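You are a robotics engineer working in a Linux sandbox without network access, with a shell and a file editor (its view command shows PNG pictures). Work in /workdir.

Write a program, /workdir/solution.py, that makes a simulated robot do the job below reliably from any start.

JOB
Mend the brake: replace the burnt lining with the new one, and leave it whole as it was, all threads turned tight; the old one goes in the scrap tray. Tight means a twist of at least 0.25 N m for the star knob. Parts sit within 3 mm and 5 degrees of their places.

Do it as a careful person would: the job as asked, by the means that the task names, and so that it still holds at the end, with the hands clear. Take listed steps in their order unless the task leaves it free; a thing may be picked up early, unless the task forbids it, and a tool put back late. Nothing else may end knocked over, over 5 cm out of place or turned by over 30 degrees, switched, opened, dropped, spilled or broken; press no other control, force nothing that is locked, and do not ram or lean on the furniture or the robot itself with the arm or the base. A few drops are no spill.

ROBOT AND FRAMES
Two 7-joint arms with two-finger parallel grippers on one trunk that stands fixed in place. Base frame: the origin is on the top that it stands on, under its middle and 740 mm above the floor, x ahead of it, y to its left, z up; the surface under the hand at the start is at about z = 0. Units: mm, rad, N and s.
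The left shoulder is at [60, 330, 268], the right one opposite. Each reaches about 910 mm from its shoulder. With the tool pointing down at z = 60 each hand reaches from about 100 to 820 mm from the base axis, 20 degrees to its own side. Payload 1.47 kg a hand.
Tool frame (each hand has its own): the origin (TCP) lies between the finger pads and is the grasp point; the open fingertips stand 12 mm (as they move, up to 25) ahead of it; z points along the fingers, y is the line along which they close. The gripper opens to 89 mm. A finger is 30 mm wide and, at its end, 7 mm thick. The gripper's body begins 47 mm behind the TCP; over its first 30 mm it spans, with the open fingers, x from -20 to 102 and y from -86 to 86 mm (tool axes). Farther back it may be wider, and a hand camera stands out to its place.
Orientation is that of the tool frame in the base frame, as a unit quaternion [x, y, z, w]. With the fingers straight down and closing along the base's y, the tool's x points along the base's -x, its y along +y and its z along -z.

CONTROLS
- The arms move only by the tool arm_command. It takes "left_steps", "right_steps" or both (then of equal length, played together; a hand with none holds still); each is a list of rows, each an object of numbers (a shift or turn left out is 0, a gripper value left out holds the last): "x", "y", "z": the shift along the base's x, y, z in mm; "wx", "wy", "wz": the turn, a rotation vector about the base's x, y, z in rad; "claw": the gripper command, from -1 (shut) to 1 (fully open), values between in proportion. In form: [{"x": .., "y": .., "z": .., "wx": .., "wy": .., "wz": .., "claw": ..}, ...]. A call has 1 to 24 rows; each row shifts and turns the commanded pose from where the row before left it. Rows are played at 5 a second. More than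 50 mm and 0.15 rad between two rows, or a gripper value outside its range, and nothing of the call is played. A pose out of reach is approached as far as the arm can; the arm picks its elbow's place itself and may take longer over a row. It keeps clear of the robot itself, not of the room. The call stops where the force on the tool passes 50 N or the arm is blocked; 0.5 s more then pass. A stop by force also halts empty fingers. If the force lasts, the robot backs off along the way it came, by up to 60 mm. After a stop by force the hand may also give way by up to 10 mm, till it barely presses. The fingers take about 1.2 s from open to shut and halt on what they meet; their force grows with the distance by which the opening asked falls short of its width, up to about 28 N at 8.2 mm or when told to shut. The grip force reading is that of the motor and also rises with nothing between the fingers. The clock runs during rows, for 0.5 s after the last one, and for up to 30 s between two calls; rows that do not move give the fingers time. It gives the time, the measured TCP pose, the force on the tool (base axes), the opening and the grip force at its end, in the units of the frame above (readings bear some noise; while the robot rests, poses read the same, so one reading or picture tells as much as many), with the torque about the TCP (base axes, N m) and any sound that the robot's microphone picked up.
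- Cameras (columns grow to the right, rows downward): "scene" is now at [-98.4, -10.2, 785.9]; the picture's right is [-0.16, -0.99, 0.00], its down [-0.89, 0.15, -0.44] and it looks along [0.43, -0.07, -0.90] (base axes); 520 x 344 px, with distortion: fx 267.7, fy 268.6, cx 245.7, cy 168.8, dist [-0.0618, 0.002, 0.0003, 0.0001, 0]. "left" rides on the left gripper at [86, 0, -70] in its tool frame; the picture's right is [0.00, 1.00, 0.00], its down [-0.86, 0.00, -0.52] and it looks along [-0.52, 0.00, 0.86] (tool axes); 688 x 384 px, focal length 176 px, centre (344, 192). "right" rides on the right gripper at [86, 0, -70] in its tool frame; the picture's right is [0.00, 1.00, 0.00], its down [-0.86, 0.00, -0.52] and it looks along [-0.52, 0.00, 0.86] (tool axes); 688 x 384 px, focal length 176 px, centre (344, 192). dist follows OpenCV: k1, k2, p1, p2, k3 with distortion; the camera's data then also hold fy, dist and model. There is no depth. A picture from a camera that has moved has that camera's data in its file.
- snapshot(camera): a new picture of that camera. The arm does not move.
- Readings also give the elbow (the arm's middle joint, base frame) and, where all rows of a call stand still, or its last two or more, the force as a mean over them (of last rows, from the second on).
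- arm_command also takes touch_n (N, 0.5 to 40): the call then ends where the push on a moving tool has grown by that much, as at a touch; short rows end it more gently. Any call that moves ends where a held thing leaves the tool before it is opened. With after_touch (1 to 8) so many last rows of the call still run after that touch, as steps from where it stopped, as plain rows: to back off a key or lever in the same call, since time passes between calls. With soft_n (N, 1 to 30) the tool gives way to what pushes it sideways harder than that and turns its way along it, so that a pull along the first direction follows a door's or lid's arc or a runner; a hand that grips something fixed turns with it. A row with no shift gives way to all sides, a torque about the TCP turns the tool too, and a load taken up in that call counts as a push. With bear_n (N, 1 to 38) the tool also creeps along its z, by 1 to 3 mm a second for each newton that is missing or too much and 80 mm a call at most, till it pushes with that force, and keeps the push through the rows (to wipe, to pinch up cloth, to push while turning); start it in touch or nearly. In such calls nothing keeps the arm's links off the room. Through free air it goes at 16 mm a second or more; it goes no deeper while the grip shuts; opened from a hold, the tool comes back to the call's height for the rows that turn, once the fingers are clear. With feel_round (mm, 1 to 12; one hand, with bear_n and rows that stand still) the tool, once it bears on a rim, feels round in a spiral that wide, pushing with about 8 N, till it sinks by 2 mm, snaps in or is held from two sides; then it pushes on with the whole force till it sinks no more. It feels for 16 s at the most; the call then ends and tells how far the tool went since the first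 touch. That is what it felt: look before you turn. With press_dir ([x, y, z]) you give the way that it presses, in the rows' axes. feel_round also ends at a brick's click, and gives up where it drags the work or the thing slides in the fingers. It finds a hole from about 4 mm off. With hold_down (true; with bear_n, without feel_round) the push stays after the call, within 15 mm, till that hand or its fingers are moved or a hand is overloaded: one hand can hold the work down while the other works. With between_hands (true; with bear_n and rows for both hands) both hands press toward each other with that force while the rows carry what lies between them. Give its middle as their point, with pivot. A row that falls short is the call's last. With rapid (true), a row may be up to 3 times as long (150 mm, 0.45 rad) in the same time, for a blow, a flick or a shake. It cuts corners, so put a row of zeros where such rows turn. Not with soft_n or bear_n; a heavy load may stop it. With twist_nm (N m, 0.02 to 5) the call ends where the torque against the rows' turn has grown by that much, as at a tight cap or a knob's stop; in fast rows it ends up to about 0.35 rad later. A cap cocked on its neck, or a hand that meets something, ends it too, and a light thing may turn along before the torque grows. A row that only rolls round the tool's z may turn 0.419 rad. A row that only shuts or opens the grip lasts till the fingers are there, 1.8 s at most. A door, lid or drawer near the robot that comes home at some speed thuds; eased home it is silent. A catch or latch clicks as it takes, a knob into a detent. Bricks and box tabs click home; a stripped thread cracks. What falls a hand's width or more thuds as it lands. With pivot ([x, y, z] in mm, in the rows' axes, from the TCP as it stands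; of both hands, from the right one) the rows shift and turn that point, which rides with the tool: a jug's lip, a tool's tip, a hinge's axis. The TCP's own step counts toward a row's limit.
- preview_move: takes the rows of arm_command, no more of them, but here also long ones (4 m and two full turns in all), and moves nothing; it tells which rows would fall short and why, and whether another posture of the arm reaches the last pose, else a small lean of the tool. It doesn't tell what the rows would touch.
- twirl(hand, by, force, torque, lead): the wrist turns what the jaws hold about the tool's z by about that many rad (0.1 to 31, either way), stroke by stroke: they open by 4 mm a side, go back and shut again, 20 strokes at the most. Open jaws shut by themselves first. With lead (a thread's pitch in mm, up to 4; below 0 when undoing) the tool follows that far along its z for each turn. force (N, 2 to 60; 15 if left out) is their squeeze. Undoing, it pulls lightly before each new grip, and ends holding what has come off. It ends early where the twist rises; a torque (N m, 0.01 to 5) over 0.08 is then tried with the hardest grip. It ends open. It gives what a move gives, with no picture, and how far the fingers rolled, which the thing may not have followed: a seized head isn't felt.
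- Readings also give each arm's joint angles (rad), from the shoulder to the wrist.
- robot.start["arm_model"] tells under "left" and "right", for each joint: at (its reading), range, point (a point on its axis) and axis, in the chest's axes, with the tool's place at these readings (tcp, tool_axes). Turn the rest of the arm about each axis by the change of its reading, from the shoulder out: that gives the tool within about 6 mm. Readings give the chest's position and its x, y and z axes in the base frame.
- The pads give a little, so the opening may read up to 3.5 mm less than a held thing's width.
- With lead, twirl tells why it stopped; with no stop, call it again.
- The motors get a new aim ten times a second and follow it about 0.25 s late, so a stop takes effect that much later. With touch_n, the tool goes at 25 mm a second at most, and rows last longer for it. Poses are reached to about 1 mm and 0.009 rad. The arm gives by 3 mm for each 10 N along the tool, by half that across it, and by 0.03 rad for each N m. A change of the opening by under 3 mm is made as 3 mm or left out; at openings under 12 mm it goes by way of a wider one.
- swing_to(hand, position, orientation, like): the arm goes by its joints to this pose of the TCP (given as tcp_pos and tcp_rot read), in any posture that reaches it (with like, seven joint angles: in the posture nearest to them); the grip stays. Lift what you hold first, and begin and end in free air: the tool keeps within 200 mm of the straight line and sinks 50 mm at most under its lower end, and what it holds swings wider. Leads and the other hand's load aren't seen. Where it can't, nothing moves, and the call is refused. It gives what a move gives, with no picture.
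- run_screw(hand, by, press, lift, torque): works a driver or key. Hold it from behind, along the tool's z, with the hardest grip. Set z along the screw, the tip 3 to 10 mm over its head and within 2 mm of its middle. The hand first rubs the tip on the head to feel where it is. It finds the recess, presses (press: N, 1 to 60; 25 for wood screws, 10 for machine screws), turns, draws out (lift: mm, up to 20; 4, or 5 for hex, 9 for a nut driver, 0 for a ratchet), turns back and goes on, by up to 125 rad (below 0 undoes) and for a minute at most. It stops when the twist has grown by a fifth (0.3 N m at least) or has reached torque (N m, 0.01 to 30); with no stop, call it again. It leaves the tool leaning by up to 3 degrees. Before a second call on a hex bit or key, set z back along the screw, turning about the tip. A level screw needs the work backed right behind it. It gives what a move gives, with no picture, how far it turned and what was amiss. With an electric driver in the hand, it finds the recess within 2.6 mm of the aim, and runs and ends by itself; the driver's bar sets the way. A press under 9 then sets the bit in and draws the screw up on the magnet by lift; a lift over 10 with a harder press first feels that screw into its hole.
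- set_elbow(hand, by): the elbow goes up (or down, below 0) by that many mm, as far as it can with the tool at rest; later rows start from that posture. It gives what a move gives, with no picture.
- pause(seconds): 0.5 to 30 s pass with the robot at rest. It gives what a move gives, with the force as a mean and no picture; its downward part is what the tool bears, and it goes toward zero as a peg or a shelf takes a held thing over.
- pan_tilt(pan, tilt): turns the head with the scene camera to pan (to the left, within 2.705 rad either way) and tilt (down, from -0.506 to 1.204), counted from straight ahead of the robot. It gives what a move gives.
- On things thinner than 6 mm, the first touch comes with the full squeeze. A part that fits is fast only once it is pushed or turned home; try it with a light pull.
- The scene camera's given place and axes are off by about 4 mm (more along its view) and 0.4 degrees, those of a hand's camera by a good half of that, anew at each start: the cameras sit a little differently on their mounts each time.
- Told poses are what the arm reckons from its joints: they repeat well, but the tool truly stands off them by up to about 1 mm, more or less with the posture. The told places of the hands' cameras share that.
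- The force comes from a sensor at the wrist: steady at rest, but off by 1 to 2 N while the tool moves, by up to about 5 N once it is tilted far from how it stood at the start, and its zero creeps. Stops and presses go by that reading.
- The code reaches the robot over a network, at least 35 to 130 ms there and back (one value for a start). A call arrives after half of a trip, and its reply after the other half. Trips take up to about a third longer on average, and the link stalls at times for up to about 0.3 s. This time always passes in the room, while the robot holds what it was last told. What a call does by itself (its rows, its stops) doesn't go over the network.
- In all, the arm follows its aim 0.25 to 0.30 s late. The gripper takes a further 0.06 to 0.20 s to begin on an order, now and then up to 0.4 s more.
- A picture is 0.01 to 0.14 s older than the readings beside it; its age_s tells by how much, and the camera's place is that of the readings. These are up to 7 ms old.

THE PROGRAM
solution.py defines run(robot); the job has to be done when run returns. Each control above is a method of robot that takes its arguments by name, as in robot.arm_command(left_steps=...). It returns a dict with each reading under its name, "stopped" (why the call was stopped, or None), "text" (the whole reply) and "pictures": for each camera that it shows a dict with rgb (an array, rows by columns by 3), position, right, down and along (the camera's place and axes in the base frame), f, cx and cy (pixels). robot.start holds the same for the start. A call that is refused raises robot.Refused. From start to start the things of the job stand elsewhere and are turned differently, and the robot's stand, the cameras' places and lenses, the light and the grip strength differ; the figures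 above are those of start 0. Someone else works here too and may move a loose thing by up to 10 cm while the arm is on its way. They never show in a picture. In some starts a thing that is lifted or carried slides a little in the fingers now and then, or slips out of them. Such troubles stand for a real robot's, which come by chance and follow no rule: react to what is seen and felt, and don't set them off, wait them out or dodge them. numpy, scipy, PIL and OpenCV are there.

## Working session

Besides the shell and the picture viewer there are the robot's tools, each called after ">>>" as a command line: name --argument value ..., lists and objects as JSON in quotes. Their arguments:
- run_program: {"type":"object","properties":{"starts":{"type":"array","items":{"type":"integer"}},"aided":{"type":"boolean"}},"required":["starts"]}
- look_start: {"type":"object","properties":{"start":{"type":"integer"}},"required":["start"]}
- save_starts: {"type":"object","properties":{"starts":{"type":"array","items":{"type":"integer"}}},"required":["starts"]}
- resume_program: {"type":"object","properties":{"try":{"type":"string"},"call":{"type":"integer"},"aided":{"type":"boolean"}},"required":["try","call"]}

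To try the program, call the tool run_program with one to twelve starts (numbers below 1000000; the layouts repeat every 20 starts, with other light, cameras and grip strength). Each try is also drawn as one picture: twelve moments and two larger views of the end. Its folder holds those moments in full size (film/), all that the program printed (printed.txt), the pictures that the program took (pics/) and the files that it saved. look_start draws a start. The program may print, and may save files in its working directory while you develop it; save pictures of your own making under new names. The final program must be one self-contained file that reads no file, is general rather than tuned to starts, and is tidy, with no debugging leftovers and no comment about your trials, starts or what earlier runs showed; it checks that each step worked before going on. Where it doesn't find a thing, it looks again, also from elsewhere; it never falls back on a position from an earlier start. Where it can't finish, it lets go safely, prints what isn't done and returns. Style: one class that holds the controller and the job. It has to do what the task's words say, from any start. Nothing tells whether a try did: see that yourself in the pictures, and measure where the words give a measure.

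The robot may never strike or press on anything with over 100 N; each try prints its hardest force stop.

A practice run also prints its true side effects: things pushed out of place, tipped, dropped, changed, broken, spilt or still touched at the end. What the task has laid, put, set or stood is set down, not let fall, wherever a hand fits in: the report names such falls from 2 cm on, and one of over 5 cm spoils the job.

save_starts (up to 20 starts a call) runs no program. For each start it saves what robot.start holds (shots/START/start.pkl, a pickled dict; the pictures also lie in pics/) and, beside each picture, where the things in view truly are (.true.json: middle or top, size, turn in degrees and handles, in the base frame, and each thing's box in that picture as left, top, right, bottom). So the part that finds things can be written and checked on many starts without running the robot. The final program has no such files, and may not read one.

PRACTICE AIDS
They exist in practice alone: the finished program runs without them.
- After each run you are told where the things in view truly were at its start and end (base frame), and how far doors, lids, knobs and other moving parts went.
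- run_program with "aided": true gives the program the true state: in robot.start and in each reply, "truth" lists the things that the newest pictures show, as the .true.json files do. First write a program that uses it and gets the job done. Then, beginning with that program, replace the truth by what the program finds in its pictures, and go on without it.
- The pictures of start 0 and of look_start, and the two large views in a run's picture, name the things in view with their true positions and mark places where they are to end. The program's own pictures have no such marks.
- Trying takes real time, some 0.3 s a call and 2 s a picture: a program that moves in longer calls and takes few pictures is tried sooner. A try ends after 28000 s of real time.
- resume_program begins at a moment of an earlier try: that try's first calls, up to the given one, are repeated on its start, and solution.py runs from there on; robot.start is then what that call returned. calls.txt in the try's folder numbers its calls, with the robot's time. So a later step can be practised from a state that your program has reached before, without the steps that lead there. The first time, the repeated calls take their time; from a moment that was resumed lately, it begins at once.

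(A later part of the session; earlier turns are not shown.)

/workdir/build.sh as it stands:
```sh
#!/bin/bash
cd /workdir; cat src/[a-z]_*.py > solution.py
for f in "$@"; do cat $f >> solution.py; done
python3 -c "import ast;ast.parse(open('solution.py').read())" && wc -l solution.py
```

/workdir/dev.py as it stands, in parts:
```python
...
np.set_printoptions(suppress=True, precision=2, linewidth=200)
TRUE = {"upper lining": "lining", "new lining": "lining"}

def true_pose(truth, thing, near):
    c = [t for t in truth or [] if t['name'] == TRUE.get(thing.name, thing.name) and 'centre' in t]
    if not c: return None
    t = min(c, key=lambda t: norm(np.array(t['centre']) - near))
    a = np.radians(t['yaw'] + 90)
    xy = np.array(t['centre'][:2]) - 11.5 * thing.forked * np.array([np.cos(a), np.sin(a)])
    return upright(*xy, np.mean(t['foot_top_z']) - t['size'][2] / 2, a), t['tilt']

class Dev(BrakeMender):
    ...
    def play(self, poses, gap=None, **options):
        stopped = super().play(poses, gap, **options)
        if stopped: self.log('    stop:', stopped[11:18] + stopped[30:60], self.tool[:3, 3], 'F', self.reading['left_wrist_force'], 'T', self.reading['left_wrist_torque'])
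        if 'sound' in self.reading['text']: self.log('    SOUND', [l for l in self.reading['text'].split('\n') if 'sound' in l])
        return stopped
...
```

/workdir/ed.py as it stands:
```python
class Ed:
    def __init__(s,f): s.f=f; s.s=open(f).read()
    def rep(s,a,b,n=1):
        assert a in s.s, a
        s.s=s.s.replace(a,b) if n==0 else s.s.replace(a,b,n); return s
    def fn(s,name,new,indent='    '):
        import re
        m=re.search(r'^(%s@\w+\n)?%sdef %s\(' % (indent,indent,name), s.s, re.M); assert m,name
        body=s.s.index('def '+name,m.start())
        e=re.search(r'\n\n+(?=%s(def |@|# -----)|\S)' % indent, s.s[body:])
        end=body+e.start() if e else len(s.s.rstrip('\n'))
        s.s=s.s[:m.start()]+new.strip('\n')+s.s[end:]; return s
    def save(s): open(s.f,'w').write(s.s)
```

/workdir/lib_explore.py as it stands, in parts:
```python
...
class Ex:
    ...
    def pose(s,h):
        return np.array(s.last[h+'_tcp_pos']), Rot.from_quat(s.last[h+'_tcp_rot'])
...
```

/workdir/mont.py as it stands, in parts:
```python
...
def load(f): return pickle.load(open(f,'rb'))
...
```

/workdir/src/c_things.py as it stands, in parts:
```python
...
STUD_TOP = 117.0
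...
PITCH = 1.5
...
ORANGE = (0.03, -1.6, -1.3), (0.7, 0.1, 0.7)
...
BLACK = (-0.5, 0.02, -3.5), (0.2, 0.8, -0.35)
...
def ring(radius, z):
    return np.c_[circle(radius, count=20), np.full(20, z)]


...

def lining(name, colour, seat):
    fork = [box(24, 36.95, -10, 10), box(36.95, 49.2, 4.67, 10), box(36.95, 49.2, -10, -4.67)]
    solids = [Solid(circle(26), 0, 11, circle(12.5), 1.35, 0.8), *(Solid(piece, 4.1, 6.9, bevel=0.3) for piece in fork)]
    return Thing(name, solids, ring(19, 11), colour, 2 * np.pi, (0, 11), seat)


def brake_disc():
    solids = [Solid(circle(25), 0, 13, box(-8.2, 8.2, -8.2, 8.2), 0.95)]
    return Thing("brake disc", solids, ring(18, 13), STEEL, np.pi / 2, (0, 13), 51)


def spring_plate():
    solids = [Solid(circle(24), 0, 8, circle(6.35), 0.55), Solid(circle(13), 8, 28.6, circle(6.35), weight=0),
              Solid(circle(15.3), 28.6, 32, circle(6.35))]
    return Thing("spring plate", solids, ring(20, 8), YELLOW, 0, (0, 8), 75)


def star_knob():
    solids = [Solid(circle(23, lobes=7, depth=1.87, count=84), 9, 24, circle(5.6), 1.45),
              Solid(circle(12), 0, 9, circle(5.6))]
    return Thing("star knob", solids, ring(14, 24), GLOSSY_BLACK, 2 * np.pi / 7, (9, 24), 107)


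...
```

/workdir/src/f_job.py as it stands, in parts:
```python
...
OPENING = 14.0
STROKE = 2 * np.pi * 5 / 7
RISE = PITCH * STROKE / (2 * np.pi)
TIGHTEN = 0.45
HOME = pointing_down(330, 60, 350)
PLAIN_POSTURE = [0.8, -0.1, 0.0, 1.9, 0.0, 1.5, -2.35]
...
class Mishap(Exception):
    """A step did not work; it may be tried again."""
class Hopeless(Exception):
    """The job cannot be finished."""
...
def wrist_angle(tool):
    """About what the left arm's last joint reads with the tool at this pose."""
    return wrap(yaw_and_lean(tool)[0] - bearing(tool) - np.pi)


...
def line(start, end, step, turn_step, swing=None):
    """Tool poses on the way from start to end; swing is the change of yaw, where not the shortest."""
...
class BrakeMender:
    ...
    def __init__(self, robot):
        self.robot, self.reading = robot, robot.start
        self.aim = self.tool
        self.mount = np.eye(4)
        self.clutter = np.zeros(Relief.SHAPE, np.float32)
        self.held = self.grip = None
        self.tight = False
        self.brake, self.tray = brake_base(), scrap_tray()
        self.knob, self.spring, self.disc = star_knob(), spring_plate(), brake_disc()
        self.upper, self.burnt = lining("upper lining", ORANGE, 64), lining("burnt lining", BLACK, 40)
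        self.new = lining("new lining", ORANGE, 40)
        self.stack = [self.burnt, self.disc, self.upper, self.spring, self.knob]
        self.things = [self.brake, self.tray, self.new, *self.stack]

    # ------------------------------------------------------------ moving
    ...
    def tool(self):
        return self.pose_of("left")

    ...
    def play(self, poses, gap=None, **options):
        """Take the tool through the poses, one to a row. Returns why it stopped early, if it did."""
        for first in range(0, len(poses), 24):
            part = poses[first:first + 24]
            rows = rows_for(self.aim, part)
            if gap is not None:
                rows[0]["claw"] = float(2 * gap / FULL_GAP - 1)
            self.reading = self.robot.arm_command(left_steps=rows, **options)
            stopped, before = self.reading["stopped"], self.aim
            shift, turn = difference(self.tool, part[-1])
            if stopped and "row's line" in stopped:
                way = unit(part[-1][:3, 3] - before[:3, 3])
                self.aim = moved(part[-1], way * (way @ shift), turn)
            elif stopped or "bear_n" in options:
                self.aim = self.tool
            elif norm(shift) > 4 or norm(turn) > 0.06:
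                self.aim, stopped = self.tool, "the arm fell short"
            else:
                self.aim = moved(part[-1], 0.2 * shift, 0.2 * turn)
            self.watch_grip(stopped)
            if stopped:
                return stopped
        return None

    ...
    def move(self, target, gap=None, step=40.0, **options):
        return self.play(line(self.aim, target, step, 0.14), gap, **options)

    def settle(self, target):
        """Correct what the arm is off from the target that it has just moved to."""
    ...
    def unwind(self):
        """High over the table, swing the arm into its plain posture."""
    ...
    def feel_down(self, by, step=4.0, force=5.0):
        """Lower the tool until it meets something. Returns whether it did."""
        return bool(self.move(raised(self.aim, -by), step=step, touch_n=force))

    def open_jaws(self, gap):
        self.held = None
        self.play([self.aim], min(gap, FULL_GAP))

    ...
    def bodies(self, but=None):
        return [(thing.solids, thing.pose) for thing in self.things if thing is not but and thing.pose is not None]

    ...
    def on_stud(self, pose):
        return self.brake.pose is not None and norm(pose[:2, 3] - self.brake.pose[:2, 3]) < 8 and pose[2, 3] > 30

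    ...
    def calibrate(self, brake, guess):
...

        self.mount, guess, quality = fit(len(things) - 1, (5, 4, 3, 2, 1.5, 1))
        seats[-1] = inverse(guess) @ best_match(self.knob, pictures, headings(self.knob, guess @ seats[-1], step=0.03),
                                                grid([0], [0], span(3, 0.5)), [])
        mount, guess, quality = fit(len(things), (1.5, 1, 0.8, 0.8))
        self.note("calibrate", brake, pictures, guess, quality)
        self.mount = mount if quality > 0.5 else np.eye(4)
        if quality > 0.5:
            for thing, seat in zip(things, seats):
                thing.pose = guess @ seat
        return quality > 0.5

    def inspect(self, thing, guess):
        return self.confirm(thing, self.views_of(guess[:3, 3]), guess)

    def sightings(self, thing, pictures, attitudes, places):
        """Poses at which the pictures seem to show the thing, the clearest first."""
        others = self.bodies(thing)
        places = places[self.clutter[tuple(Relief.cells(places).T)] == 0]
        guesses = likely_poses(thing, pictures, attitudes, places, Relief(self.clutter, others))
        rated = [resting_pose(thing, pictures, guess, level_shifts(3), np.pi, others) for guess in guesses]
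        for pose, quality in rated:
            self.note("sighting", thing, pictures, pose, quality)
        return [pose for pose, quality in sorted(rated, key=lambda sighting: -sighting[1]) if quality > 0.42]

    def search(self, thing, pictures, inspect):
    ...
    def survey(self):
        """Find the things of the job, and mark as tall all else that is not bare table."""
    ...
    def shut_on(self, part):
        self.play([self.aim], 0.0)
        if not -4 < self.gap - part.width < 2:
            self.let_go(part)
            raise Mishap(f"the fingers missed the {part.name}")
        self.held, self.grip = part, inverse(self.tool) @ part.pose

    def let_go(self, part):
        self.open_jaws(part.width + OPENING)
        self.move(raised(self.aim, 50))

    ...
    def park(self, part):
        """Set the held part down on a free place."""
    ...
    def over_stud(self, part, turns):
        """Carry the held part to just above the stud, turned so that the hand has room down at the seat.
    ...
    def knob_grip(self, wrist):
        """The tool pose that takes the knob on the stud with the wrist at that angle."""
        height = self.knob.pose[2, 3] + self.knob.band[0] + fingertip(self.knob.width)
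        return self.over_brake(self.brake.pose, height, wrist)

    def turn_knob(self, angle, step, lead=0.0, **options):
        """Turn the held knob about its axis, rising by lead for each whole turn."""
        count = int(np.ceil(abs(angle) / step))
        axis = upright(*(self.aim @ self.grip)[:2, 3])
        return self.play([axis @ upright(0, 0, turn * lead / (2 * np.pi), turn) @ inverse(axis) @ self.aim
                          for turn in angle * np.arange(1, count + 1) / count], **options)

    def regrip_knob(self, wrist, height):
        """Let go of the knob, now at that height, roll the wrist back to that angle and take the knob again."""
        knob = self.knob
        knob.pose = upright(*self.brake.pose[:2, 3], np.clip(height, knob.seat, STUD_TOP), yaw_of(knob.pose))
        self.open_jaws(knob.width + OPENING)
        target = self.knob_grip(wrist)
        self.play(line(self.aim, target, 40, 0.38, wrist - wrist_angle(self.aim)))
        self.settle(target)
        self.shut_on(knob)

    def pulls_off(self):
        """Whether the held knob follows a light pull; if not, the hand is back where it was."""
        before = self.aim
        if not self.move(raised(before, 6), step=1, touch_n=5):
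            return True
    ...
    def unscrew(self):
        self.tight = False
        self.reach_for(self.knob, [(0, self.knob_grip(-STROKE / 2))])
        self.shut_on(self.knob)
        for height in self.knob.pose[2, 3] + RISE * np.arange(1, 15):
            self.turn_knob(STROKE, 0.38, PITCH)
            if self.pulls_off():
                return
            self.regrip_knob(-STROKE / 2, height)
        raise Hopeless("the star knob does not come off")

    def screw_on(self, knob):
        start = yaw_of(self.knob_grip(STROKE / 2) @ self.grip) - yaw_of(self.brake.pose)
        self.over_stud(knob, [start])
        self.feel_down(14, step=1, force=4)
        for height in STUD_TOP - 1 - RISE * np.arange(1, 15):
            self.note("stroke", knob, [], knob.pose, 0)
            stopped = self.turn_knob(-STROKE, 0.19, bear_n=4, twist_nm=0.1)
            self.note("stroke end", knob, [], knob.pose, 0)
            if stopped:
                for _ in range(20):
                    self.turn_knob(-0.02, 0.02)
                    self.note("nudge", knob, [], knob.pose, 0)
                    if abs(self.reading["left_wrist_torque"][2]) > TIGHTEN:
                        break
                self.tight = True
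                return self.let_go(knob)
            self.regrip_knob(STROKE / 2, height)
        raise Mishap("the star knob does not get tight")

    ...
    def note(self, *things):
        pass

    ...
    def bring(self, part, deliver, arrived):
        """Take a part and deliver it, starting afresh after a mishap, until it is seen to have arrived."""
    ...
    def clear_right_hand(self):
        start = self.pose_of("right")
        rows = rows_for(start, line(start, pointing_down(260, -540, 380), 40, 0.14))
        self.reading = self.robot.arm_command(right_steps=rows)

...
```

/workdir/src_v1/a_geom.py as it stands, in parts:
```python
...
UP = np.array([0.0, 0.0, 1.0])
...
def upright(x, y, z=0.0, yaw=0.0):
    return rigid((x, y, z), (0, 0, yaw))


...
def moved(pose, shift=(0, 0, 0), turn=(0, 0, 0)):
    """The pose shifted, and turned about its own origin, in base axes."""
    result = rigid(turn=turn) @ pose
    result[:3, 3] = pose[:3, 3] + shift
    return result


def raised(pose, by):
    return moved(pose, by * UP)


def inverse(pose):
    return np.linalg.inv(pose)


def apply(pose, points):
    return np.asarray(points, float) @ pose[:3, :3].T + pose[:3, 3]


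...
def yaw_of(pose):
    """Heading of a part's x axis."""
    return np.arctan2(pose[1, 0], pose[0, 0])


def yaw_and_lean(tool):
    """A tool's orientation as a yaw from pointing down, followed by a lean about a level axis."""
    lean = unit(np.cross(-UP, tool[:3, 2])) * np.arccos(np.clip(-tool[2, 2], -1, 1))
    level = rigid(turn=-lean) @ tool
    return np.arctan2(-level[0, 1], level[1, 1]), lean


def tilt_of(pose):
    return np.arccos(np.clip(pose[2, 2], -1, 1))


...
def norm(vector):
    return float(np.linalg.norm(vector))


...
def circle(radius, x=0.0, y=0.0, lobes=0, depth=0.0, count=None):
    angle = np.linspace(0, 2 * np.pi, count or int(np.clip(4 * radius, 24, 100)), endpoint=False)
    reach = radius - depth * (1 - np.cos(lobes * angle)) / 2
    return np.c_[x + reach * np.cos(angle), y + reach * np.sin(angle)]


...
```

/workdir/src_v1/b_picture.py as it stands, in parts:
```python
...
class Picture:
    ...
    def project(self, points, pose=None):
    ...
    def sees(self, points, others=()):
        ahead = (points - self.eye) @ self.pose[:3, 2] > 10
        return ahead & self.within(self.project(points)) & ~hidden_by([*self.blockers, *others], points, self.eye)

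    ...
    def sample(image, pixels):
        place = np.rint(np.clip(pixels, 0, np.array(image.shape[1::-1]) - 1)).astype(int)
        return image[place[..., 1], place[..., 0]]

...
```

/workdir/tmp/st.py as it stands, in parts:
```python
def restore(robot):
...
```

```bash
cd /workdir && cat runs/021_start4/printed.txt | cut -c1-230
```

```text
start 520.2 tool [310.   50.5 150.6] -99.5 aim [310.   50.5 150.6] F [-0.2, -0.9, 0.5] T [0.09, -0.02, 0.02] gap 46.0 (np.float64(115.0), -100) stopped in row 10 (left hand): the force on the tool changed by as much as was asked; 
stroke 524.5 tool [309.3  49.6 149.4] 3.1 aim [308.24  49.69 149.5 ] F [3.1, -0.7, -2.4] T [0.04, -0.11, 0.05] gap 46.0 (np.float64(114.0), 3) None
regrip 531.1 tool [309.5  49.1 147.6] -99.7 aim [309.43  49.21 147.35] F [3.3, -1.0, 0.0] T [0.1, -0.02, -0.01] gap 45.2 (np.float64(114.0), 3) None
stroke 534.9 tool [310.5  49.7 146.6] 2.6 aim [309.58  49.51 146.34] F [5.5, -1.4, -0.1] T [0.11, 0.04, 0.06] gap 45.2 (np.float64(113.0), 105) None
regrip 543.7 tool [309.8  49.1 145.7] -100.0 aim [309.65  49.13 145.98] F [-0.3, -0.4, 0.2] T [0.05, -0.03, 0.01] gap 46.0 (np.float64(113.0), 105) None
stroke 547.9 tool [310.5  49.8 144.2] 3.0 aim [309.48  49.67 144.76] F [2.3, 0.6, 0.3] T [0.02, -0.11, 0.06] gap 46.0 (np.float64(112.0), -152) None
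regrip 553.8 tool [309.7  49.2 145.4] -99.5 aim [309.5   49.23 145.12] F [-0.8, 0.4, 2.8] T [0.07, 0.0, 0.01] gap 45.6 (np.float64(112.0), -152) None
stroke 558.4 tool [310.1  50.  143.9] 2.9 aim [309.3   49.45 144.02] F [4.7, -0.5, -0.2] T [0.06, -0.16, 0.06] gap 45.6 (np.float64(111.0), -50) None
regrip 564.8 tool [309.5  49.4 143.5] -99.7 aim [309.4   49.26 143.8 ] F [3.3, 0.6, 0.4] T [0.08, -0.22, 0.03] gap 45.6 (np.float64(111.0), -51) None
stroke 568.6 tool [310.   49.9 142.3] 2.9 aim [309.22  49.23 142.64] F [5.5, 1.8, 0.1] T [0.09, -0.04, 0.06] gap 45.6 (np.float64(110.0), 52) None
regrip 575.6 tool [309.7  49.1 143.5] -99.8 aim [309.52  49.17 143.11] F [0.0, -0.6, 0.2] T [0.06, -0.03, 0.01] gap 45.6 (np.float64(110.0), 52) None
stroke 580.6 tool [310.5  49.9 142. ] 2.9 aim [309.63  49.49 142.03] F [3.0, -0.5, 0.0] T [0.09, 0.01, 0.05] gap 45.6 (np.float64(109.0), 155) None
regrip 586.7 tool [309.8  50.  142.4] -99.7 aim [309.56  49.47 142.03] F [3.3, -2.0, -0.1] T [-0.01, 0.31, 0.07] gap 45.6 (np.float64(109.0), 155) None
stroke 606.0 tool [309.6  49.9 140.9] 3.1 aim [308.62  49.06 140.95] F [2.9, 2.1, 0.1] T [0.09, -0.02, 0.06] gap 45.6 (np.float64(108.0), -101) None
regrip 612.8 tool [309.8  49.9 141.1] -100.0 aim [309.6   49.31 141.  ] F [0.9, -3.1, 0.0] T [0.14, 0.31, 0.0] gap 46.0 (np.float64(108.0), -101) None
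 629.0     stop: row 24  the torque grew by the amount [309.7  49.7 140.2] F [-0.8, 1.9, 0.0] T [0.08, 0.0, -0.05]
stroke 629.0 tool [309.7  49.7 140.2] 99.5 aim [309.7  49.7 140.2] F [-0.8, 1.9, 0.0] T [0.08, 0.0, -0.05] gap 46.0 (np.float64(107.0), 98) stopped in row 24 (left hand): the torque grew by the amount asked; the commanded pose is 
nudge 630.6 tool [309.7  49.7 140.2] 98.6 aim [309.69  49.7  140.2 ] F [-1.2, 0.7, 2.3] T [0.1, -0.02, 0.07] gap 46.0 (np.float64(107.0), 97) None
nudge 631.4 tool [309.7  49.7 140.2] 97.5 aim [309.68  49.7  140.2 ] F [-1.2, 0.5, 2.3] T [0.07, 0.0, 0.11] gap 46.0 (np.float64(107.0), 96) None
nudge 632.1 tool [309.7  49.7 140.2] 96.3 aim [309.67  49.7  140.2 ] F [-1.3, 0.8, 2.6] T [0.05, -0.03, 0.11] gap 46.0 (np.float64(107.0), 95) None
nudge 632.9 tool [309.7  49.7 140.2] 95.1 aim [309.66  49.7  140.2 ] F [-1.1, 0.6, 2.6] T [0.03, -0.01, 0.13] gap 46.0 (np.float64(107.0), 94) None
nudge 633.7 tool [309.7  49.7 140.2] 94.0 aim [309.66  49.7  140.2 ] F [-1.3, 0.4, 2.6] T [0.05, -0.02, 0.13] gap 46.0 (np.float64(107.0), 93) None
nudge 634.4 tool [309.7  49.7 140.2] 92.8 aim [309.65  49.7  140.2 ] F [-1.2, 0.4, 2.8] T [0.08, -0.03, 0.14] gap 46.0 (np.float64(107.0), 92) None
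nudge 635.2 tool [309.7  49.7 140.2] 91.8 aim [309.65  49.71 140.2 ] F [-1.5, 0.5, 2.7] T [0.07, -0.06, 0.15] gap 46.0 (np.float64(107.0), 91) None
nudge 636.0 tool [309.7  49.7 140.2] 90.6 aim [309.65  49.71 140.2 ] F [-1.3, 0.4, 2.8] T [0.09, -0.03, 0.14] gap 46.0 (np.float64(107.0), 89) None
nudge 636.8 tool [309.7  49.7 140.2] 89.4 aim [309.64  49.71 140.2 ] F [-1.4, 0.3, 2.8] T [0.11, -0.06, 0.14] gap 46.0 (np.float64(107.0), 88) None
nudge 637.5 tool [309.7  49.7 140.2] 88.5 aim [309.64  49.71 140.2 ] F [-1.4, 0.3, 2.9] T [0.1, -0.05, 0.12] gap 46.0 (np.float64(107.0), 87) None
nudge 638.3 tool [309.7  49.7 140.2] 86.9 aim [309.64  49.71 140.2 ] F [-1.1, 0.3, 2.8] T [0.09, -0.03, 0.14] gap 46.0 (np.float64(107.0), 86) None
nudge 639.1 tool [309.7  49.7 140.2] 86.1 aim [309.64  49.71 140.2 ] F [-1.1, 0.4, 2.5] T [0.09, -0.03, 0.17] gap 46.0 (np.float64(107.0), 85) None
nudge 639.8 tool [309.7  49.7 140.2] 84.8 aim [309.64  49.71 140.2 ] F [-1.2, 0.7, 2.9] T [0.07, -0.02, 0.18] gap 46.0 (np.float64(107.0), 84) None
nudge 640.6 tool [309.7  49.7 140.2] 83.8 aim [309.64  49.71 140.2 ] F [-1.1, 0.5, 2.6] T [0.09, -0.05, 0.19] gap 46.0 (np.float64(107.0), 83) None
nudge 641.4 tool [309.7  49.7 140.2] 82.6 aim [309.64  49.71 140.2 ] F [-1.2, 0.5, 3.0] T [0.08, -0.05, 0.18] gap 46.0 (np.float64(107.0), 81) None
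nudge 642.1 tool [309.7  49.7 140.2] 81.4 aim [309.64  49.72 140.2 ] F [-1.1, 0.5, 2.9] T [0.06, -0.04, 0.2] gap 46.0 (np.float64(107.0), 80) None
nudge 642.9 tool [309.7  49.7 140.2] 80.3 aim [309.64  49.72 140.2 ] F [-1.1, 0.5, 2.9] T [0.09, -0.06, 0.21] gap 46.0 (np.float64(107.0), 79) None
nudge 643.7 tool [309.7  49.7 140.1] 79.3 aim [309.64  49.72 140.18] F [-0.9, 0.4, 2.8] T [0.07, -0.01, 0.21] gap 46.0 (np.float64(107.0), 78) None
nudge 644.5 tool [309.7  49.7 140.1] 78.1 aim [309.64  49.72 140.16] F [-1.0, 0.4, 2.8] T [0.07, 0.03, 0.25] gap 46.0 (np.float64(107.0), 77) None
nudge 645.2 tool [309.7  49.7 140.1] 77.0 aim [309.64  49.72 140.15] F [-3.1, 1.9, 5.1] T [0.03, -0.22, 0.25] gap 46.0 (np.float64(107.0), 76) None
nudge 646.0 tool [309.7  49.7 140.1] 75.8 aim [309.64  49.72 140.14] F [-1.0, -0.3, 3.5] T [0.23, 0.24, 0.18] gap 46.0 (np.float64(107.0), 75) None
nudge 646.8 tool [309.8  49.9 139.9] 74.9 aim [309.66  49.76 140.09] F [2.2, -2.1, -0.2] T [0.03, 0.04, 0.32] gap 46.0 (np.float64(107.0), 74) None
nudge 647.5 tool [309.9  49.8 139.9] 73.7 aim [309.7   49.77 140.05] F [-4.1, 2.1, 6.9] T [0.1, -0.11, 0.23] gap 46.0 (np.float64(107.0), 73) None
nudge 648.3 tool [309.9  49.9 139.8] 72.6 aim [309.72  49.8  140.  ] F [-0.1, -0.5, 3.5] T [0.21, 0.29, 0.31] gap 46.0 (np.float64(107.0), 72) None
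nudge 649.1 tool [309.8  49.9 139.8] 71.7 aim [309.73  49.83 139.96] F [0.9, -1.6, 1.6] T [0.07, 0.23, 0.35] gap 46.0 (np.float64(107.0), 71) None
nudge 649.9 tool [309.9  49.9 139.8] 70.2 aim [309.75  49.85 139.93] F [-2.3, 0.8, 4.1] T [-0.11, -0.33, 0.35] gap 46.0 (np.float64(107.0), 70) None
nudge 650.6 tool [309.8  49.8 139.7] 69.3 aim [309.75  49.84 139.88] F [-0.1, -1.2, 2.5] T [0.06, 0.13, 0.42] gap 46.0 (np.float64(107.0), 69) None
nudge 651.4 tool [309.8  49.9 139.7] 68.0 aim [309.75  49.86 139.85] F [-0.8, -0.4, 3.7] T [0.09, 0.12, 0.47] gap 46.0 (np.float64(107.0), 68) None
nudge 652.2 tool [309.9  49.9 139.6] 67.2 aim [309.77  49.87 139.8 ] F [-2.8, 1.0, 3.7] T [-0.06, -0.3, 0.37] gap 46.0 (np.float64(107.0), 67) None
nudge 653.0 tool [309.8  50.  139.6] 65.9 aim [309.76  49.9  139.76] F [0.8, -1.8, -0.2] T [-0.1, -0.28, 0.51] gap 46.0 (np.float64(107.0), 66) None
end 655.1 tool [308.9  49.9 189.5] 65.1 aim [309.6   49.92 189.67] F [0.0, -0.5, -0.3] T [0.06, -0.03, 0.01] gap 60.0 (np.float64(107.0), 66) None
end 655.1 tool [308.9  49.9 189.5] 65.1 aim [309.6   49.92 189.67] F [0.0, -0.5, -0.3] T [0.06, -0.03, 0.01] gap 60.0 (np.float64(107.0), 66) None
```

```bash
cd /workdir && tail -8 runs/021_start4/calls.txt; cat > tmp/x2.py <<'EOF'
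def run(robot):
    d = restore(robot)
    k = d.knob
    k.pose = upright(309.5, 49.5, 107, np.radians(66))
    d.held, d.grip = k, inverse(d.tool) @ k.pose
    def st(tag):
        y, l = yaw_and_lean(d.tool)
        t = true_pose(d.reading.get('truth'), k, k.pose[:3,3])
        print(tag, round(d.reading['clock'],1), 'tool', d.tool[:3,3], round(np.degrees(y),1), 'F', d.reading['left_wrist_force'], 'T', d.reading['left_wrist_torque'], 'gap', d.gap, t and (t[0][2,3], round(np.degrees(yaw_of(t[0])))), d.reading['stopped'], [l for l in d.reading['text'].split('\n') if 'sound' in l or 'mean' in l])
    st('start')
    for i in range(4):
        d.play([d.aim]*3); st('still')
    for i in range(14):
        d.turn_knob(-0.05, 0.05); st('nudge')
        d.play([d.aim]*3); st('still')
    d.let_go(k); st('end')
EOF
./build.sh dev.py tmp/st.py tmp/x2.py
```

```text
353 649.9 s arm_command
354 650.6 s arm_command
355 651.4 s arm_command
356 652.2 s arm_command
357 653.0 s arm_command
358 654.1 s arm_command
359 655.1 s arm_command
360 655.2 s snapshot
1365 solution.py
```

>>> resume_program --try "021_start4" --call 357 --aided true

```text
start 4: the program ran to its end; ended at 689 s after 34 calls; force stops 0; side effects: none; picture: runs/022_start4/film.png
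truly, at the start (base frame, mm): lining middle [229.0, 134.0, 6.0], turned -50.0 degrees; brake disc middle [310.0, 50.0, 58.0], turned -90.0 degrees; lining middle [322.0, 50.0, 69.0], turned -90.0 degrees; spring plate middle [310.0, 50.0, 91.0], turned -90.0 degrees; star knob middle [310.0, 50.0, 119.0], turned -90.0 degrees; burnt lining middle [322.0, 50.0, 46.0], turned -90.0 degrees; scrap top [268.0, -128.0, 4.0], turned -121.0 degrees; brake leaflet middle [593.0, 32.0, 133.0], turned -101.0 degrees; scrap tray middle [268.0, -128.0, 13.0], turned -121.0 degrees
truly, at the end (base frame, mm): lining middle [321.0, 50.0, 45.0], turned -91.0 degrees; brake disc middle [310.0, 50.0, 57.0], turned -2.0 degrees; lining middle [322.0, 50.0, 69.0], turned -90.0 degrees; spring plate middle [309.0, 50.0, 91.0], turned -60.0 degrees; star knob middle [310.0, 50.0, 119.0], turned -35.0 degrees; burnt lining middle [267.0, -129.0, 10.0], turned -121.0 degrees; scrap top [268.0, -128.0, 4.0], turned -121.0 degrees; scrap tray middle [268.0, -128.0, 13.0], turned -121.0 degrees; brake leaflet middle [593.0, 32.0, 133.0], turned -101.0 degrees
ce: [0.84, -1.42, -0.2]', 'right_mean force: [0.88, -0.76, 0.53]']
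nudge 672.2 tool [309.8  49.9 138.3] 43.4 F [1.1, -2.8, -0.3] T [0.52, 0.39, 0.49] gap 45.6 (np.float64(107.0), 58) None []
still 673.4 tool [309.8  49.9 138.4] 42.9 F [-0.4, 0.6, 0.2] T [-0.43, -0.42, 0.43] gap 45.6 (np.float64(107.0), 58) None ['left_mean force: [0.54, -1.27, -0.03]', 'right_mean force: [0.92, -0.77, 0.56]']
nudge 674.9 tool [310.   50.1 138.4] 40.5 F [2.7, -3.4, -0.5] T [-0.07, -0.11, 0.61] gap 45.6 (np.float64(107.0), 57) None []
still 676.1 tool [310.   50.1 138.6] 40.1 F [-0.9, 1.5, -0.1] T [-0.04, -0.18, 0.43] gap 45.6 (np.float64(107.0), 56) None ['left_mean force: [0.94, -0.97, -0.15]', 'right_mean force: [0.91, -0.82, 0.56]']
nudge 676.9 tool [309.7  49.9 138.8] 37.6 F [0.9, -1.3, -0.3] T [0.06, -0.03, 0.64] gap 46.0 (np.float64(107.0), 56) None []
still 678.0 tool [309.7  49.9 138.8] 37.2 F [-0.3, -0.7, -0.3] T [0.37, 0.18, 0.42] gap 46.0 (np.float64(107.0), 56) None ['left_mean force: [0.36, -0.95, -0.21]', 'right_mean force: [0.89, -0.88, 0.58]']
nudge 678.8 tool [310.   50.1 138.9] 34.7 F [0.8, -1.0, -0.3] T [0.03, -0.06, 0.65] gap 46.0 (np.float64(107.0), 56) None []
still 680.0 tool [310.   50.1 139. ] 34.1 F [0.4, 0.7, -0.2] T [-0.31, -0.32, 0.37] gap 46.0 (np.float64(107.0), 56) None ['left_mean force: [1.09, -0.86, -0.28]', 'right_mean force: [0.88, -0.86, 0.55]']
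nudge 680.7 tool [309.5  49.8 139.1] 31.9 F [0.6, -0.9, -0.1] T [-0.04, -0.09, 0.55] gap 46.0 (np.float64(107.0), 56) None []
still 681.9 tool [309.5  49.8 139.1] 31.6 F [0.8, -1.0, -0.2] T [-0.3, -0.22, 0.36] gap 46.0 (np.float64(107.0), 56) None ['left_mean force: [0.16, -0.64, -0.2]', 'right_mean force: [0.85, -0.88, 0.57]']
nudge 682.7 tool [309.7  49.9 139.2] 28.7 F [0.8, -1.7, -0.3] T [0.12, 0.03, 0.48] gap 45.6 (np.float64(107.0), 55) None []
still 683.9 tool [309.6  49.9 139.6] 28.2 F [1.9, -2.4, -0.2] T [0.42, 0.25, 0.08] gap 45.6 (np.float64(107.0), 55) None ['left_mean force: [0.75, -1.08, -0.14]', 'right_mean force: [0.87, -0.93, 0.51]']
nudge 684.6 tool [309.6  49.9 139.8] 25.5 F [0.2, -1.0, -0.3] T [-0.04, -0.06, 0.32] gap 45.6 (np.float64(107.0), 55) None []
still 685.8 tool [309.7  49.9 139.9] 25.1 F [-0.2, 0.2, -0.3] T [-0.26, -0.22, 0.15] gap 45.6 (np.float64(107.0), 55) None ['left_mean force: [0.26, -0.93, -0.24]', 'right_mean force: [0.9, -0.98, 0.54]']
end 688.7 tool [309.1  49.8 189.2] 25.1 F [-0.2, -0.4, -0.1] T [0.04, -0.05, 0.0] gap 60.4 (np.float64(107.0), 55) None []
```

```bash
cd /workdir && cat runs/022_start4/printed.txt | cut -c1-230
```

```text
start 653.0 tool [309.8  50.  139.4] 65.9 F [0.8, -1.8, -0.2] T [-0.1, -0.28, 0.51] gap 46.0 (np.float64(107.0), 66) None []
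still 654.2 tool [309.9  50.  139.2] 65.3 F [-2.4, 0.9, 4.2] T [0.18, 0.18, 0.09] gap 46.0 (np.float64(107.0), 66) None ['left_mean force: [0.23, -1.07, 1.51]', 'right_mean force: [0.9, -0.69, 0.69]']
still 655.3 tool [309.9  50.  139.1] 65.1 F [-2.1, 1.3, 4.1] T [0.19, 0.24, -0.02] gap 46.0 (np.float64(107.0), 66) None ['left_mean force: [0.42, -0.81, 1.56]', 'right_mean force: [0.91, -0.68, 0.68]']
still 656.5 tool [309.9  50.  139. ] 65.1 F [-3.3, 1.8, 4.6] T [0.11, 0.02, -0.1] gap 46.0 (np.float64(107.0), 66) None ['left_mean force: [0.4, -0.78, 1.57]', 'right_mean force: [0.88, -0.67, 0.66]']
still 657.7 tool [309.9  50.  138.9] 65.0 F [-2.3, 1.0, 3.6] T [0.23, 0.23, -0.11] gap 46.0 (np.float64(107.0), 66) None ['left_mean force: [0.49, -0.72, 1.51]', 'right_mean force: [0.92, -0.66, 0.65]']
nudge 658.4 tool [309.8  49.9 138.8] 63.2 F [-0.5, -0.7, 0.3] T [0.06, 0.02, 0.58] gap 46.0 (np.float64(107.0), 65) None []
still 659.6 tool [309.8  49.9 138.7] 62.7 F [4.0, -3.0, -0.1] T [0.15, 0.24, 0.37] gap 46.0 (np.float64(107.0), 64) None ['left_mean force: [0.09, -0.82, 0.84]', 'right_mean force: [0.93, -0.69, 0.6]']
nudge 660.4 tool [309.8  50.  138.7] 60.4 F [0.5, -1.2, -0.1] T [-0.02, -0.08, 0.49] gap 46.0 (np.float64(107.0), 64) None []
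still 661.6 tool [309.9  50.  138.6] 59.8 F [-1.0, 0.3, 2.2] T [0.29, 0.3, 0.08] gap 45.6 (np.float64(107.0), 64) None ['left_mean force: [0.2, -0.34, 1.15]', 'right_mean force: [0.91, -0.7, 0.6]']
nudge 662.3 tool [309.8  49.9 138.5] 57.2 F [0.2, -1.3, -0.1] T [0.05, 0.01, 0.36] gap 45.6 (np.float64(107.0), 64) None []
still 663.5 tool [309.9  49.9 138.5] 56.7 F [-2.5, 1.6, 3.5] T [0.11, 0.16, 0.01] gap 45.6 (np.float64(107.0), 64) None ['left_mean force: [-0.11, -0.74, 0.98]', 'right_mean force: [0.92, -0.73, 0.58]']
nudge 664.3 tool [310.3  50.5 138.7] 54.4 F [1.6, -0.3, -0.3] T [0.02, -0.08, 0.42] gap 45.2 (np.float64(107.0), 64) None []
still 665.4 tool [310.2  50.4 138.7] 53.9 F [-1.1, 2.9, 1.6] T [0.26, 0.09, 0.11] gap 45.2 (np.float64(107.0), 64) None ['left_mean force: [1.98, 0.34, -0.09]', 'right_mean force: [0.87, -0.7, 0.57]']
nudge 666.2 tool [309.8  50.  138.7] 51.4 F [-3.1, 2.9, 3.1] T [0.05, -0.23, 0.45] gap 45.2 (np.float64(107.0), 63) None []
still 667.4 tool [309.8  49.9 138.5] 50.9 F [0.6, -1.0, 0.0] T [0.49, 0.47, 0.03] gap 45.2 (np.float64(107.0), 63) None ['left_mean force: [0.24, 0.38, 1.56]', 'right_mean force: [0.9, -0.7, 0.56]']
nudge 668.2 tool [309.8  49.9 138.4] 48.9 F [-2.5, 1.8, 2.6] T [0.03, -0.16, 0.56] gap 45.2 (np.float64(107.0), 61) None []
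still 669.3 tool [309.7  49.9 138.2] 48.3 F [4.1, -3.8, -0.3] T [-0.03, 0.08, 0.35] gap 45.2 (np.float64(107.0), 61) None ['left_mean force: [0.16, -0.58, 1.33]', 'right_mean force: [0.89, -0.73, 0.54]']
nudge 670.1 tool [309.8  49.9 138.2] 46.2 F [2.2, -3.1, 0.2] T [-0.2, -0.2, 0.65] gap 45.2 (np.float64(107.0), 60) None []
still 671.3 tool [309.7  49.9 138.3] 45.5 F [3.7, -4.4, -0.7] T [0.27, 0.22, 0.27] gap 45.6 (np.float64(107.0), 59) None ['left_mean force: [0.84, -1.42, -0.2]', 'right_mean force: [0.88, -0.76, 0.53]']
nudge 672.2 tool [309.8  49.9 138.3] 43.4 F [1.1, -2.8, -0.3] T [0.52, 0.39, 0.49] gap 45.6 (np.float64(107.0), 58) None []
still 673.4 tool [309.8  49.9 138.4] 42.9 F [-0.4, 0.6, 0.2] T [-0.43, -0.42, 0.43] gap 45.6 (np.float64(107.0), 58) None ['left_mean force: [0.54, -1.27, -0.03]', 'right_mean force: [0.92, -0.77, 0.56]']
nudge 674.9 tool [310.   50.1 138.4] 40.5 F [2.7, -3.4, -0.5] T [-0.07, -0.11, 0.61] gap 45.6 (np.float64(107.0), 57) None []
still 676.1 tool [310.   50.1 138.6] 40.1 F [-0.9, 1.5, -0.1] T [-0.04, -0.18, 0.43] gap 45.6 (np.float64(107.0), 56) None ['left_mean force: [0.94, -0.97, -0.15]', 'right_mean force: [0.91, -0.82, 0.56]']
nudge 676.9 tool [309.7  49.9 138.8] 37.6 F [0.9, -1.3, -0.3] T [0.06, -0.03, 0.64] gap 46.0 (np.float64(107.0), 56) None []
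still 678.0 tool [309.7  49.9 138.8] 37.2 F [-0.3, -0.7, -0.3] T [0.37, 0.18, 0.42] gap 46.0 (np.float64(107.0), 56) None ['left_mean force: [0.36, -0.95, -0.21]', 'right_mean force: [0.89, -0.88, 0.58]']
nudge 678.8 tool [310.   50.1 138.9] 34.7 F [0.8, -1.0, -0.3] T [0.03, -0.06, 0.65] gap 46.0 (np.float64(107.0), 56) None []
still 680.0 tool [310.   50.1 139. ] 34.1 F [0.4, 0.7, -0.2] T [-0.31, -0.32, 0.37] gap 46.0 (np.float64(107.0), 56) None ['left_mean force: [1.09, -0.86, -0.28]', 'right_mean force: [0.88, -0.86, 0.55]']
nudge 680.7 tool [309.5  49.8 139.1] 31.9 F [0.6, -0.9, -0.1] T [-0.04, -0.09, 0.55] gap 46.0 (np.float64(107.0), 56) None []
still 681.9 tool [309.5  49.8 139.1] 31.6 F [0.8, -1.0, -0.2] T [-0.3, -0.22, 0.36] gap 46.0 (np.float64(107.0), 56) None ['left_mean force: [0.16, -0.64, -0.2]', 'right_mean force: [0.85, -0.88, 0.57]']
nudge 682.7 tool [309.7  49.9 139.2] 28.7 F [0.8, -1.7, -0.3] T [0.12, 0.03, 0.48] gap 45.6 (np.float64(107.0), 55) None []
still 683.9 tool [309.6  49.9 139.6] 28.2 F [1.9, -2.4, -0.2] T [0.42, 0.25, 0.08] gap 45.6 (np.float64(107.0), 55) None ['left_mean force: [0.75, -1.08, -0.14]', 'right_mean force: [0.87, -0.93, 0.51]']
nudge 684.6 tool [309.6  49.9 139.8] 25.5 F [0.2, -1.0, -0.3] T [-0.04, -0.06, 0.32] gap 45.6 (np.float64(107.0), 55) None []
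still 685.8 tool [309.7  49.9 139.9] 25.1 F [-0.2, 0.2, -0.3] T [-0.26, -0.22, 0.15] gap 45.6 (np.float64(107.0), 55) None ['left_mean force: [0.26, -0.93, -0.24]', 'right_mean force: [0.9, -0.98, 0.54]']
end 688.7 tool [309.1  49.8 189.2] 25.1 F [-0.2, -0.4, -0.1] T [0.04, -0.05, 0.0] gap 60.4 (np.float64(107.0), 55) None []
```

```bash
cd /workdir && cat > solution.py <<'EOF'
def run(robot):
    s=1
    for extra in [dict(x=1), dict(x=3), dict(x=6), dict(z=6), dict(x=20), dict(wx=0.005), dict(wx=0.01), dict(wx=0.02), dict(wx=0.05), dict(wx=0.1)]:
        try:
            robot.arm_command(left_steps=[dict(wz=0.38*s, **{k:v*s for k,v in extra.items()})]); s=-s
            print(extra, 'ok')
        except robot.Refused as e:
            print(extra, 'refused', e)
EOF
python3 - <<'EOF'
import json,glob
for s in range(20):
    f=glob.glob(f'/workdir/shots/{s}/**/*scene*.true.json',recursive=True)
    d=json.load(open(f[0]))
    d=d if isinstance(d,list) else d.get('things',d)
    print(s,[(t['name'],t.get('centre',[0,0,0])[2]) for t in d if 'lining' in t['name']])
EOF
```

```text
0 [('lining', 6.0), ('lining', 69.0), ('burnt lining', 46.0)]
1 [('lining', 6.0), ('lining', 69.0), ('burnt lining', 46.0)]
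2 [('lining', 6.0), ('lining', 69.0), ('burnt lining', 46.0)]
3 [('lining', 6.0), ('lining', 69.0), ('burnt lining', 46.0)]
4 [('lining', 6.0), ('lining', 69.0), ('burnt lining', 46.0)]
5 [('lining', 6.0), ('lining', 69.0), ('burnt lining', 46.0)]
6 [('lining', 6.0), ('lining', 69.0), ('burnt lining', 46.0)]
7 [('lining', 6.0), ('lining', 69.0), ('burnt lining', 46.0)]
8 [('lining', 6.0), ('lining', 69.0), ('burnt lining', 46.0)]
9 [('lining', 6.0), ('lining', 69.0), ('burnt lining', 46.0)]
10 [('lining', 6.0), ('lining', 69.0), ('burnt lining', 46.0)]
11 [('lining', 6.0), ('lining', 69.0), ('burnt lining', 46.0)]
12 [('lining', 6.0), ('lining', 69.0), ('burnt lining', 46.0)]
13 [('lining', 6.0), ('lining', 69.0), ('burnt lining', 46.0)]
14 [('lining', 6.0), ('lining', 69.0), ('burnt lining', 46.0)]
15 [('lining', 6.0), ('lining', 69.0), ('burnt lining', 46.0)]
16 [('lining', 6.0), ('lining', 69.0), ('burnt lining', 46.0)]
17 [('lining', 6.0), ('lining', 69.0), ('burnt lining', 46.0)]
18 [('lining', 6.0), ('lining', 69.0), ('burnt lining', 46.0)]
19 [('lining', 6.0), ('lining', 69.0), ('burnt lining', 46.0)]
```

>>> run_program --starts '[0]' --aided true

```text
start 0: the program ran to its end; ended at 4 s after 10 calls; force stops 0; side effects: none; picture: runs/023_start0/film.png
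truly, at the start (base frame, mm): lining middle [195.0, 112.0, 6.0], turned 125.0 degrees; brake disc middle [310.0, 100.0, 58.0], turned -90.0 degrees; lining middle [322.0, 100.0, 69.0], turned -90.0 degrees; spring plate middle [310.0, 100.0, 91.0], turned -90.0 degrees; star knob middle [310.0, 100.0, 119.0], turned -90.0 degrees; burnt lining middle [322.0, 100.0, 46.0], turned -90.0 degrees; scrap top [358.0, -197.0, 4.0], turned -107.0 degrees; scrap tray middle [358.0, -197.0, 13.0], turned -107.0 degrees; brake leaflet middle [572.0, 149.0, 133.0], turned -103.0 degrees
truly, at the end (base frame, mm): lining middle [195.0, 112.0, 6.0], turned 125.0 degrees; brake disc middle [310.0, 100.0, 58.0], turned -90.0 degrees; lining middle [322.0, 100.0, 69.0], turned -90.0 degrees; spring plate middle [310.0, 100.0, 91.0], turned -90.0 degrees; star knob middle [310.0, 100.0, 119.0], turned -90.0 degrees; burnt lining middle [322.0, 100.0, 46.0], turned -90.0 degrees; scrap top [358.0, -197.0, 4.0], turned -107.0 degrees; scrap tray middle [358.0, -197.0, 13.0], turned -107.0 degrees; brake leaflet middle [572.0, 149.0, 133.0], turned -103.0 degrees
{'x': 1} ok
{'x': 3} refused row 1 steps farther than a row can; nothing moved
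{'x': 6} refused row 1 steps farther than a row can; nothing moved
{'z': 6} refused row 1 steps farther than a row can; nothing moved
{'x': 20} refused row 1 steps farther than a row can; nothing moved
{'wx': 0.005} ok
{'wx': 0.01} ok
{'wx': 0.02} ok
{'wx': 0.05} ok
{'wx': 0.1} refused row 1 steps farther than a row can; nothing moved
```

```bash
cd /workdir && python3 - <<'EOF'
from ed import Ed
e=Ed('src/f_job.py')
e.rep('''            self.reading = self.robot.arm_command(left_steps=rows, **options)
            stopped, before''','''            try:
                self.reading = self.robot.arm_command(left_steps=rows, **options)
            except self.robot.Refused as refusal:
                raise Mishap(f"a move was refused: {refusal}") from None
            stopped, before''')
e.rep('''elif stopped or "bear_n" in options:''','''elif stopped:''')
e.fn('turn_knob','''
    def turn_knob(self, angle, step, **options):
        """Turn the held knob about its axis, following its thread. Returns why it stopped early, if it did."""
        axis = upright(*(self.aim @ self.grip)[:2, 3])
        square = norm(axis[:2, 3] - self.aim[:2, 3]) < 2.5 and tilt_of(self.aim) > np.pi - 0.1
        count = int(np.ceil(abs(angle) / (step if square else min(step, 0.14))))
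        return self.play([axis @ upright(0, 0, turn * LEAD, turn) @ inverse(axis) @ self.aim
                          for turn in angle * np.arange(1, count + 1) / count], **options)
''')
e.fn('regrip_knob','''
    def regrip_knob(self, wrist, height):
        """Let go of the knob, now at that height, roll the wrist back to that angle and take the knob again."""
        knob = self.knob
        knob.pose = upright(*self.brake.pose[:2, 3], np.clip(height, knob.seat, STUD_TOP), yaw_of(knob.pose))
        self.open_jaws(knob.width + OPENING)
        if tilt_of(self.aim) < np.pi - 0.05:
            self.move(raised(self.aim, 50))
            raise Mishap("the star knob sat askew in the fingers")
        self.play(line(self.aim, moved(self.aim, turn=(wrist - wrist_angle(self.aim)) * UP), 40, 0.38,
                       wrist - wrist_angle(self.aim)))
        self.settle(self.knob_grip(wrist))
        self.shut_on(knob)
''')
e.rep('''        for height in self.knob.pose[2, 3] + RISE * np.arange(1, 15):
            self.turn_knob(STROKE, 0.38, PITCH)''','''        for height in self.knob.pose[2, 3] + LEAD * STROKE * np.arange(1, 15):
            self.turn_knob(STROKE, 0.38)''')
e.fn('screw_on','''
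    def tighten(self):
        """Turn the held knob on in small steps until it is tight. Returns whether it got so."""
        twists = []
        while len(twists) < 5 or (len(twists) < 25 and np.median(twists[-3:]) < FIRM_TWIST):
            self.turn_knob(-0.04, 0.04)
            twists.append(self.reading["left_wrist_torque"][2])
        self.note(f"twists {twists}", self.knob, [], None, 0)
        return np.median(twists[-5:]) > LEAST_TWIST

    def screw_on(self, knob):
        self.over_stud(knob, [yaw_of(self.knob_grip(STROKE / 2) @ self.grip) - yaw_of(self.brake.pose)])
        self.feel_down(14, step=1, force=4)
        self.note("on stud", knob, [], knob.pose, 0)
        height = STUD_TOP - 2
        for _ in range(14):
            wrist = wrist_angle(self.aim)
            stiff = self.turn_knob(-STROKE / 2 - wrist, 0.25, twist_nm=0.1)
            height -= LEAD * (wrist - wrist_angle(self.aim))
            self.note(f"stroke {height:.1f}", knob, [], knob.pose, 0)
            self.regrip_knob(STROKE / 2, height)
            if stiff and self.tighten():
                self.tight = True
                return self.let_go(knob)
        self.let_go(knob)
        raise Mishap("the star knob does not get tight")
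''')
e.rep('''RISE = PITCH * STROKE / (2 * np.pi)
TIGHTEN = 0.45
''','''LEAD = PITCH / (2 * np.pi)
FIRM_TWIST, LEAST_TWIST = 0.45, 0.32
''')
e.rep('''        self.knob, self.spring, self.disc = star_knob(), spring_plate(), brake_disc()
        self.upper, self.burnt = lining("upper lining", ORANGE, 64), lining("burnt lining", BLACK, 40)
        self.new = lining("new lining", ORANGE, 40)
        self.stack = [self.burnt, self.disc, self.upper, self.spring, self.knob]
        self.things = [self.brake, self.tray, self.new, *self.stack]
''','''        self.knob, self.new, self.burnt = star_knob(), lining("new lining", None), None
        self.stack = [lining("lower lining", 40), brake_disc(), lining("upper lining", 64), spring_plate(), self.knob]
        self.things = [self.brake, self.tray, self.new, *self.stack]
''')
e.rep('''            for thing, seat in zip(things, seats):
                thing.pose = guess @ seat
        return quality > 0.5
''','''            for thing, seat in zip(things, seats):
                thing.pose = guess @ seat
            self.tell_burnt(pictures)
        return quality > 0.5

    def tell_burnt(self, pictures):
        """Of the linings on the brake, the burnt one is the one whose side looks less red."""
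        def redness(part):
            side = apply(part.pose, np.c_[circle(part.width / 2), np.full(len(circle(part.width / 2)), part.height / 2)])
            return np.median(np.concatenate([
                picture.sample(picture.tints, picture.project(side[picture.sees(side, self.bodies())]))[:, 0]
                for picture in pictures]))

        self.note(f"redness {[redness(part) for part in self.stack if part.forked]}", self.brake, [], None, 0)
        self.burnt = min((part for part in self.stack if part.forked), key=redness)
        self.burnt.name, self.burnt.colour, self.new.seat = "burnt lining", BLACK, self.burnt.seat
''')
e.fn('mend','''
    def steps(self):
        """The job as a list of (what to do, part, how to deliver it, how to tell that it has arrived)."""
        above = [part for part in self.stack if part.seat > self.burnt.seat]
        return [*((f"take off the {part.name}", part, self.park, self.is_parked) for part in reversed(above)),
                ("put the burnt lining in the scrap tray", self.burnt, self.scrap, self.is_scrapped),
                *((f"put on the {part.name}", part, self.thread_on, self.is_seated) for part in (self.new, *above[:-1])),
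                ("screw the star knob on tight", self.knob, self.screw_on, self.is_tight)]

    def get_ready(self):
        self.clear_right_hand()
        for _ in range(3):
            try:
                self.unwind()
                return self.survey()
            except Mishap as mishap:
                print(f"Trying again: {mishap}.")
        raise Hopeless("the table could not be looked over")

    def withdraw(self):
        """Set down what the hand may still hold, and take the hand clear."""
        if self.held and self.on_stud(self.held.pose):
            self.let_go(self.held)
        if self.held:
            try:
                self.park(self.held)
            except Mishap:
                if self.held:
                    self.feel_down(self.held.pose[2, 3] + 5)
                    self.let_go(self.held)
        self.move(raised(self.aim, max(0, HOME[2, 3] - self.aim[2, 3])))

    def mend(self):
        undone = ["replace the burnt lining"]
        try:
            self.get_ready()
            steps = self.steps()
            undone = [step[0] for step in steps]
            for _, *step in steps:
                self.bring(*step)
                del undone[0]
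            print("The brake is mended.")
        except (Hopeless, Mishap, self.robot.Refused) as trouble:
            print(f"Giving up: {trouble}. Not done: {'; '.join(undone)}.")
        try:
            self.withdraw()
        except Mishap as mishap:
            print(f"The hand could not be taken clear: {mishap}.")
''')
e.save()
e=Ed('src/c_things.py')
e.rep('def lining(name, colour, seat):','def lining(name, seat):').rep('ring(19, 11), colour, 2','ring(19, 11), ORANGE, 2').save()
e=Ed('dev.py')
e.rep('''TRUE = {"upper lining": "lining",''','''TRUE = {"upper lining": "lining", "lower lining": "lining",''').save()
EOF
./build.sh dev.py
```

```text
1398 solution.py
```

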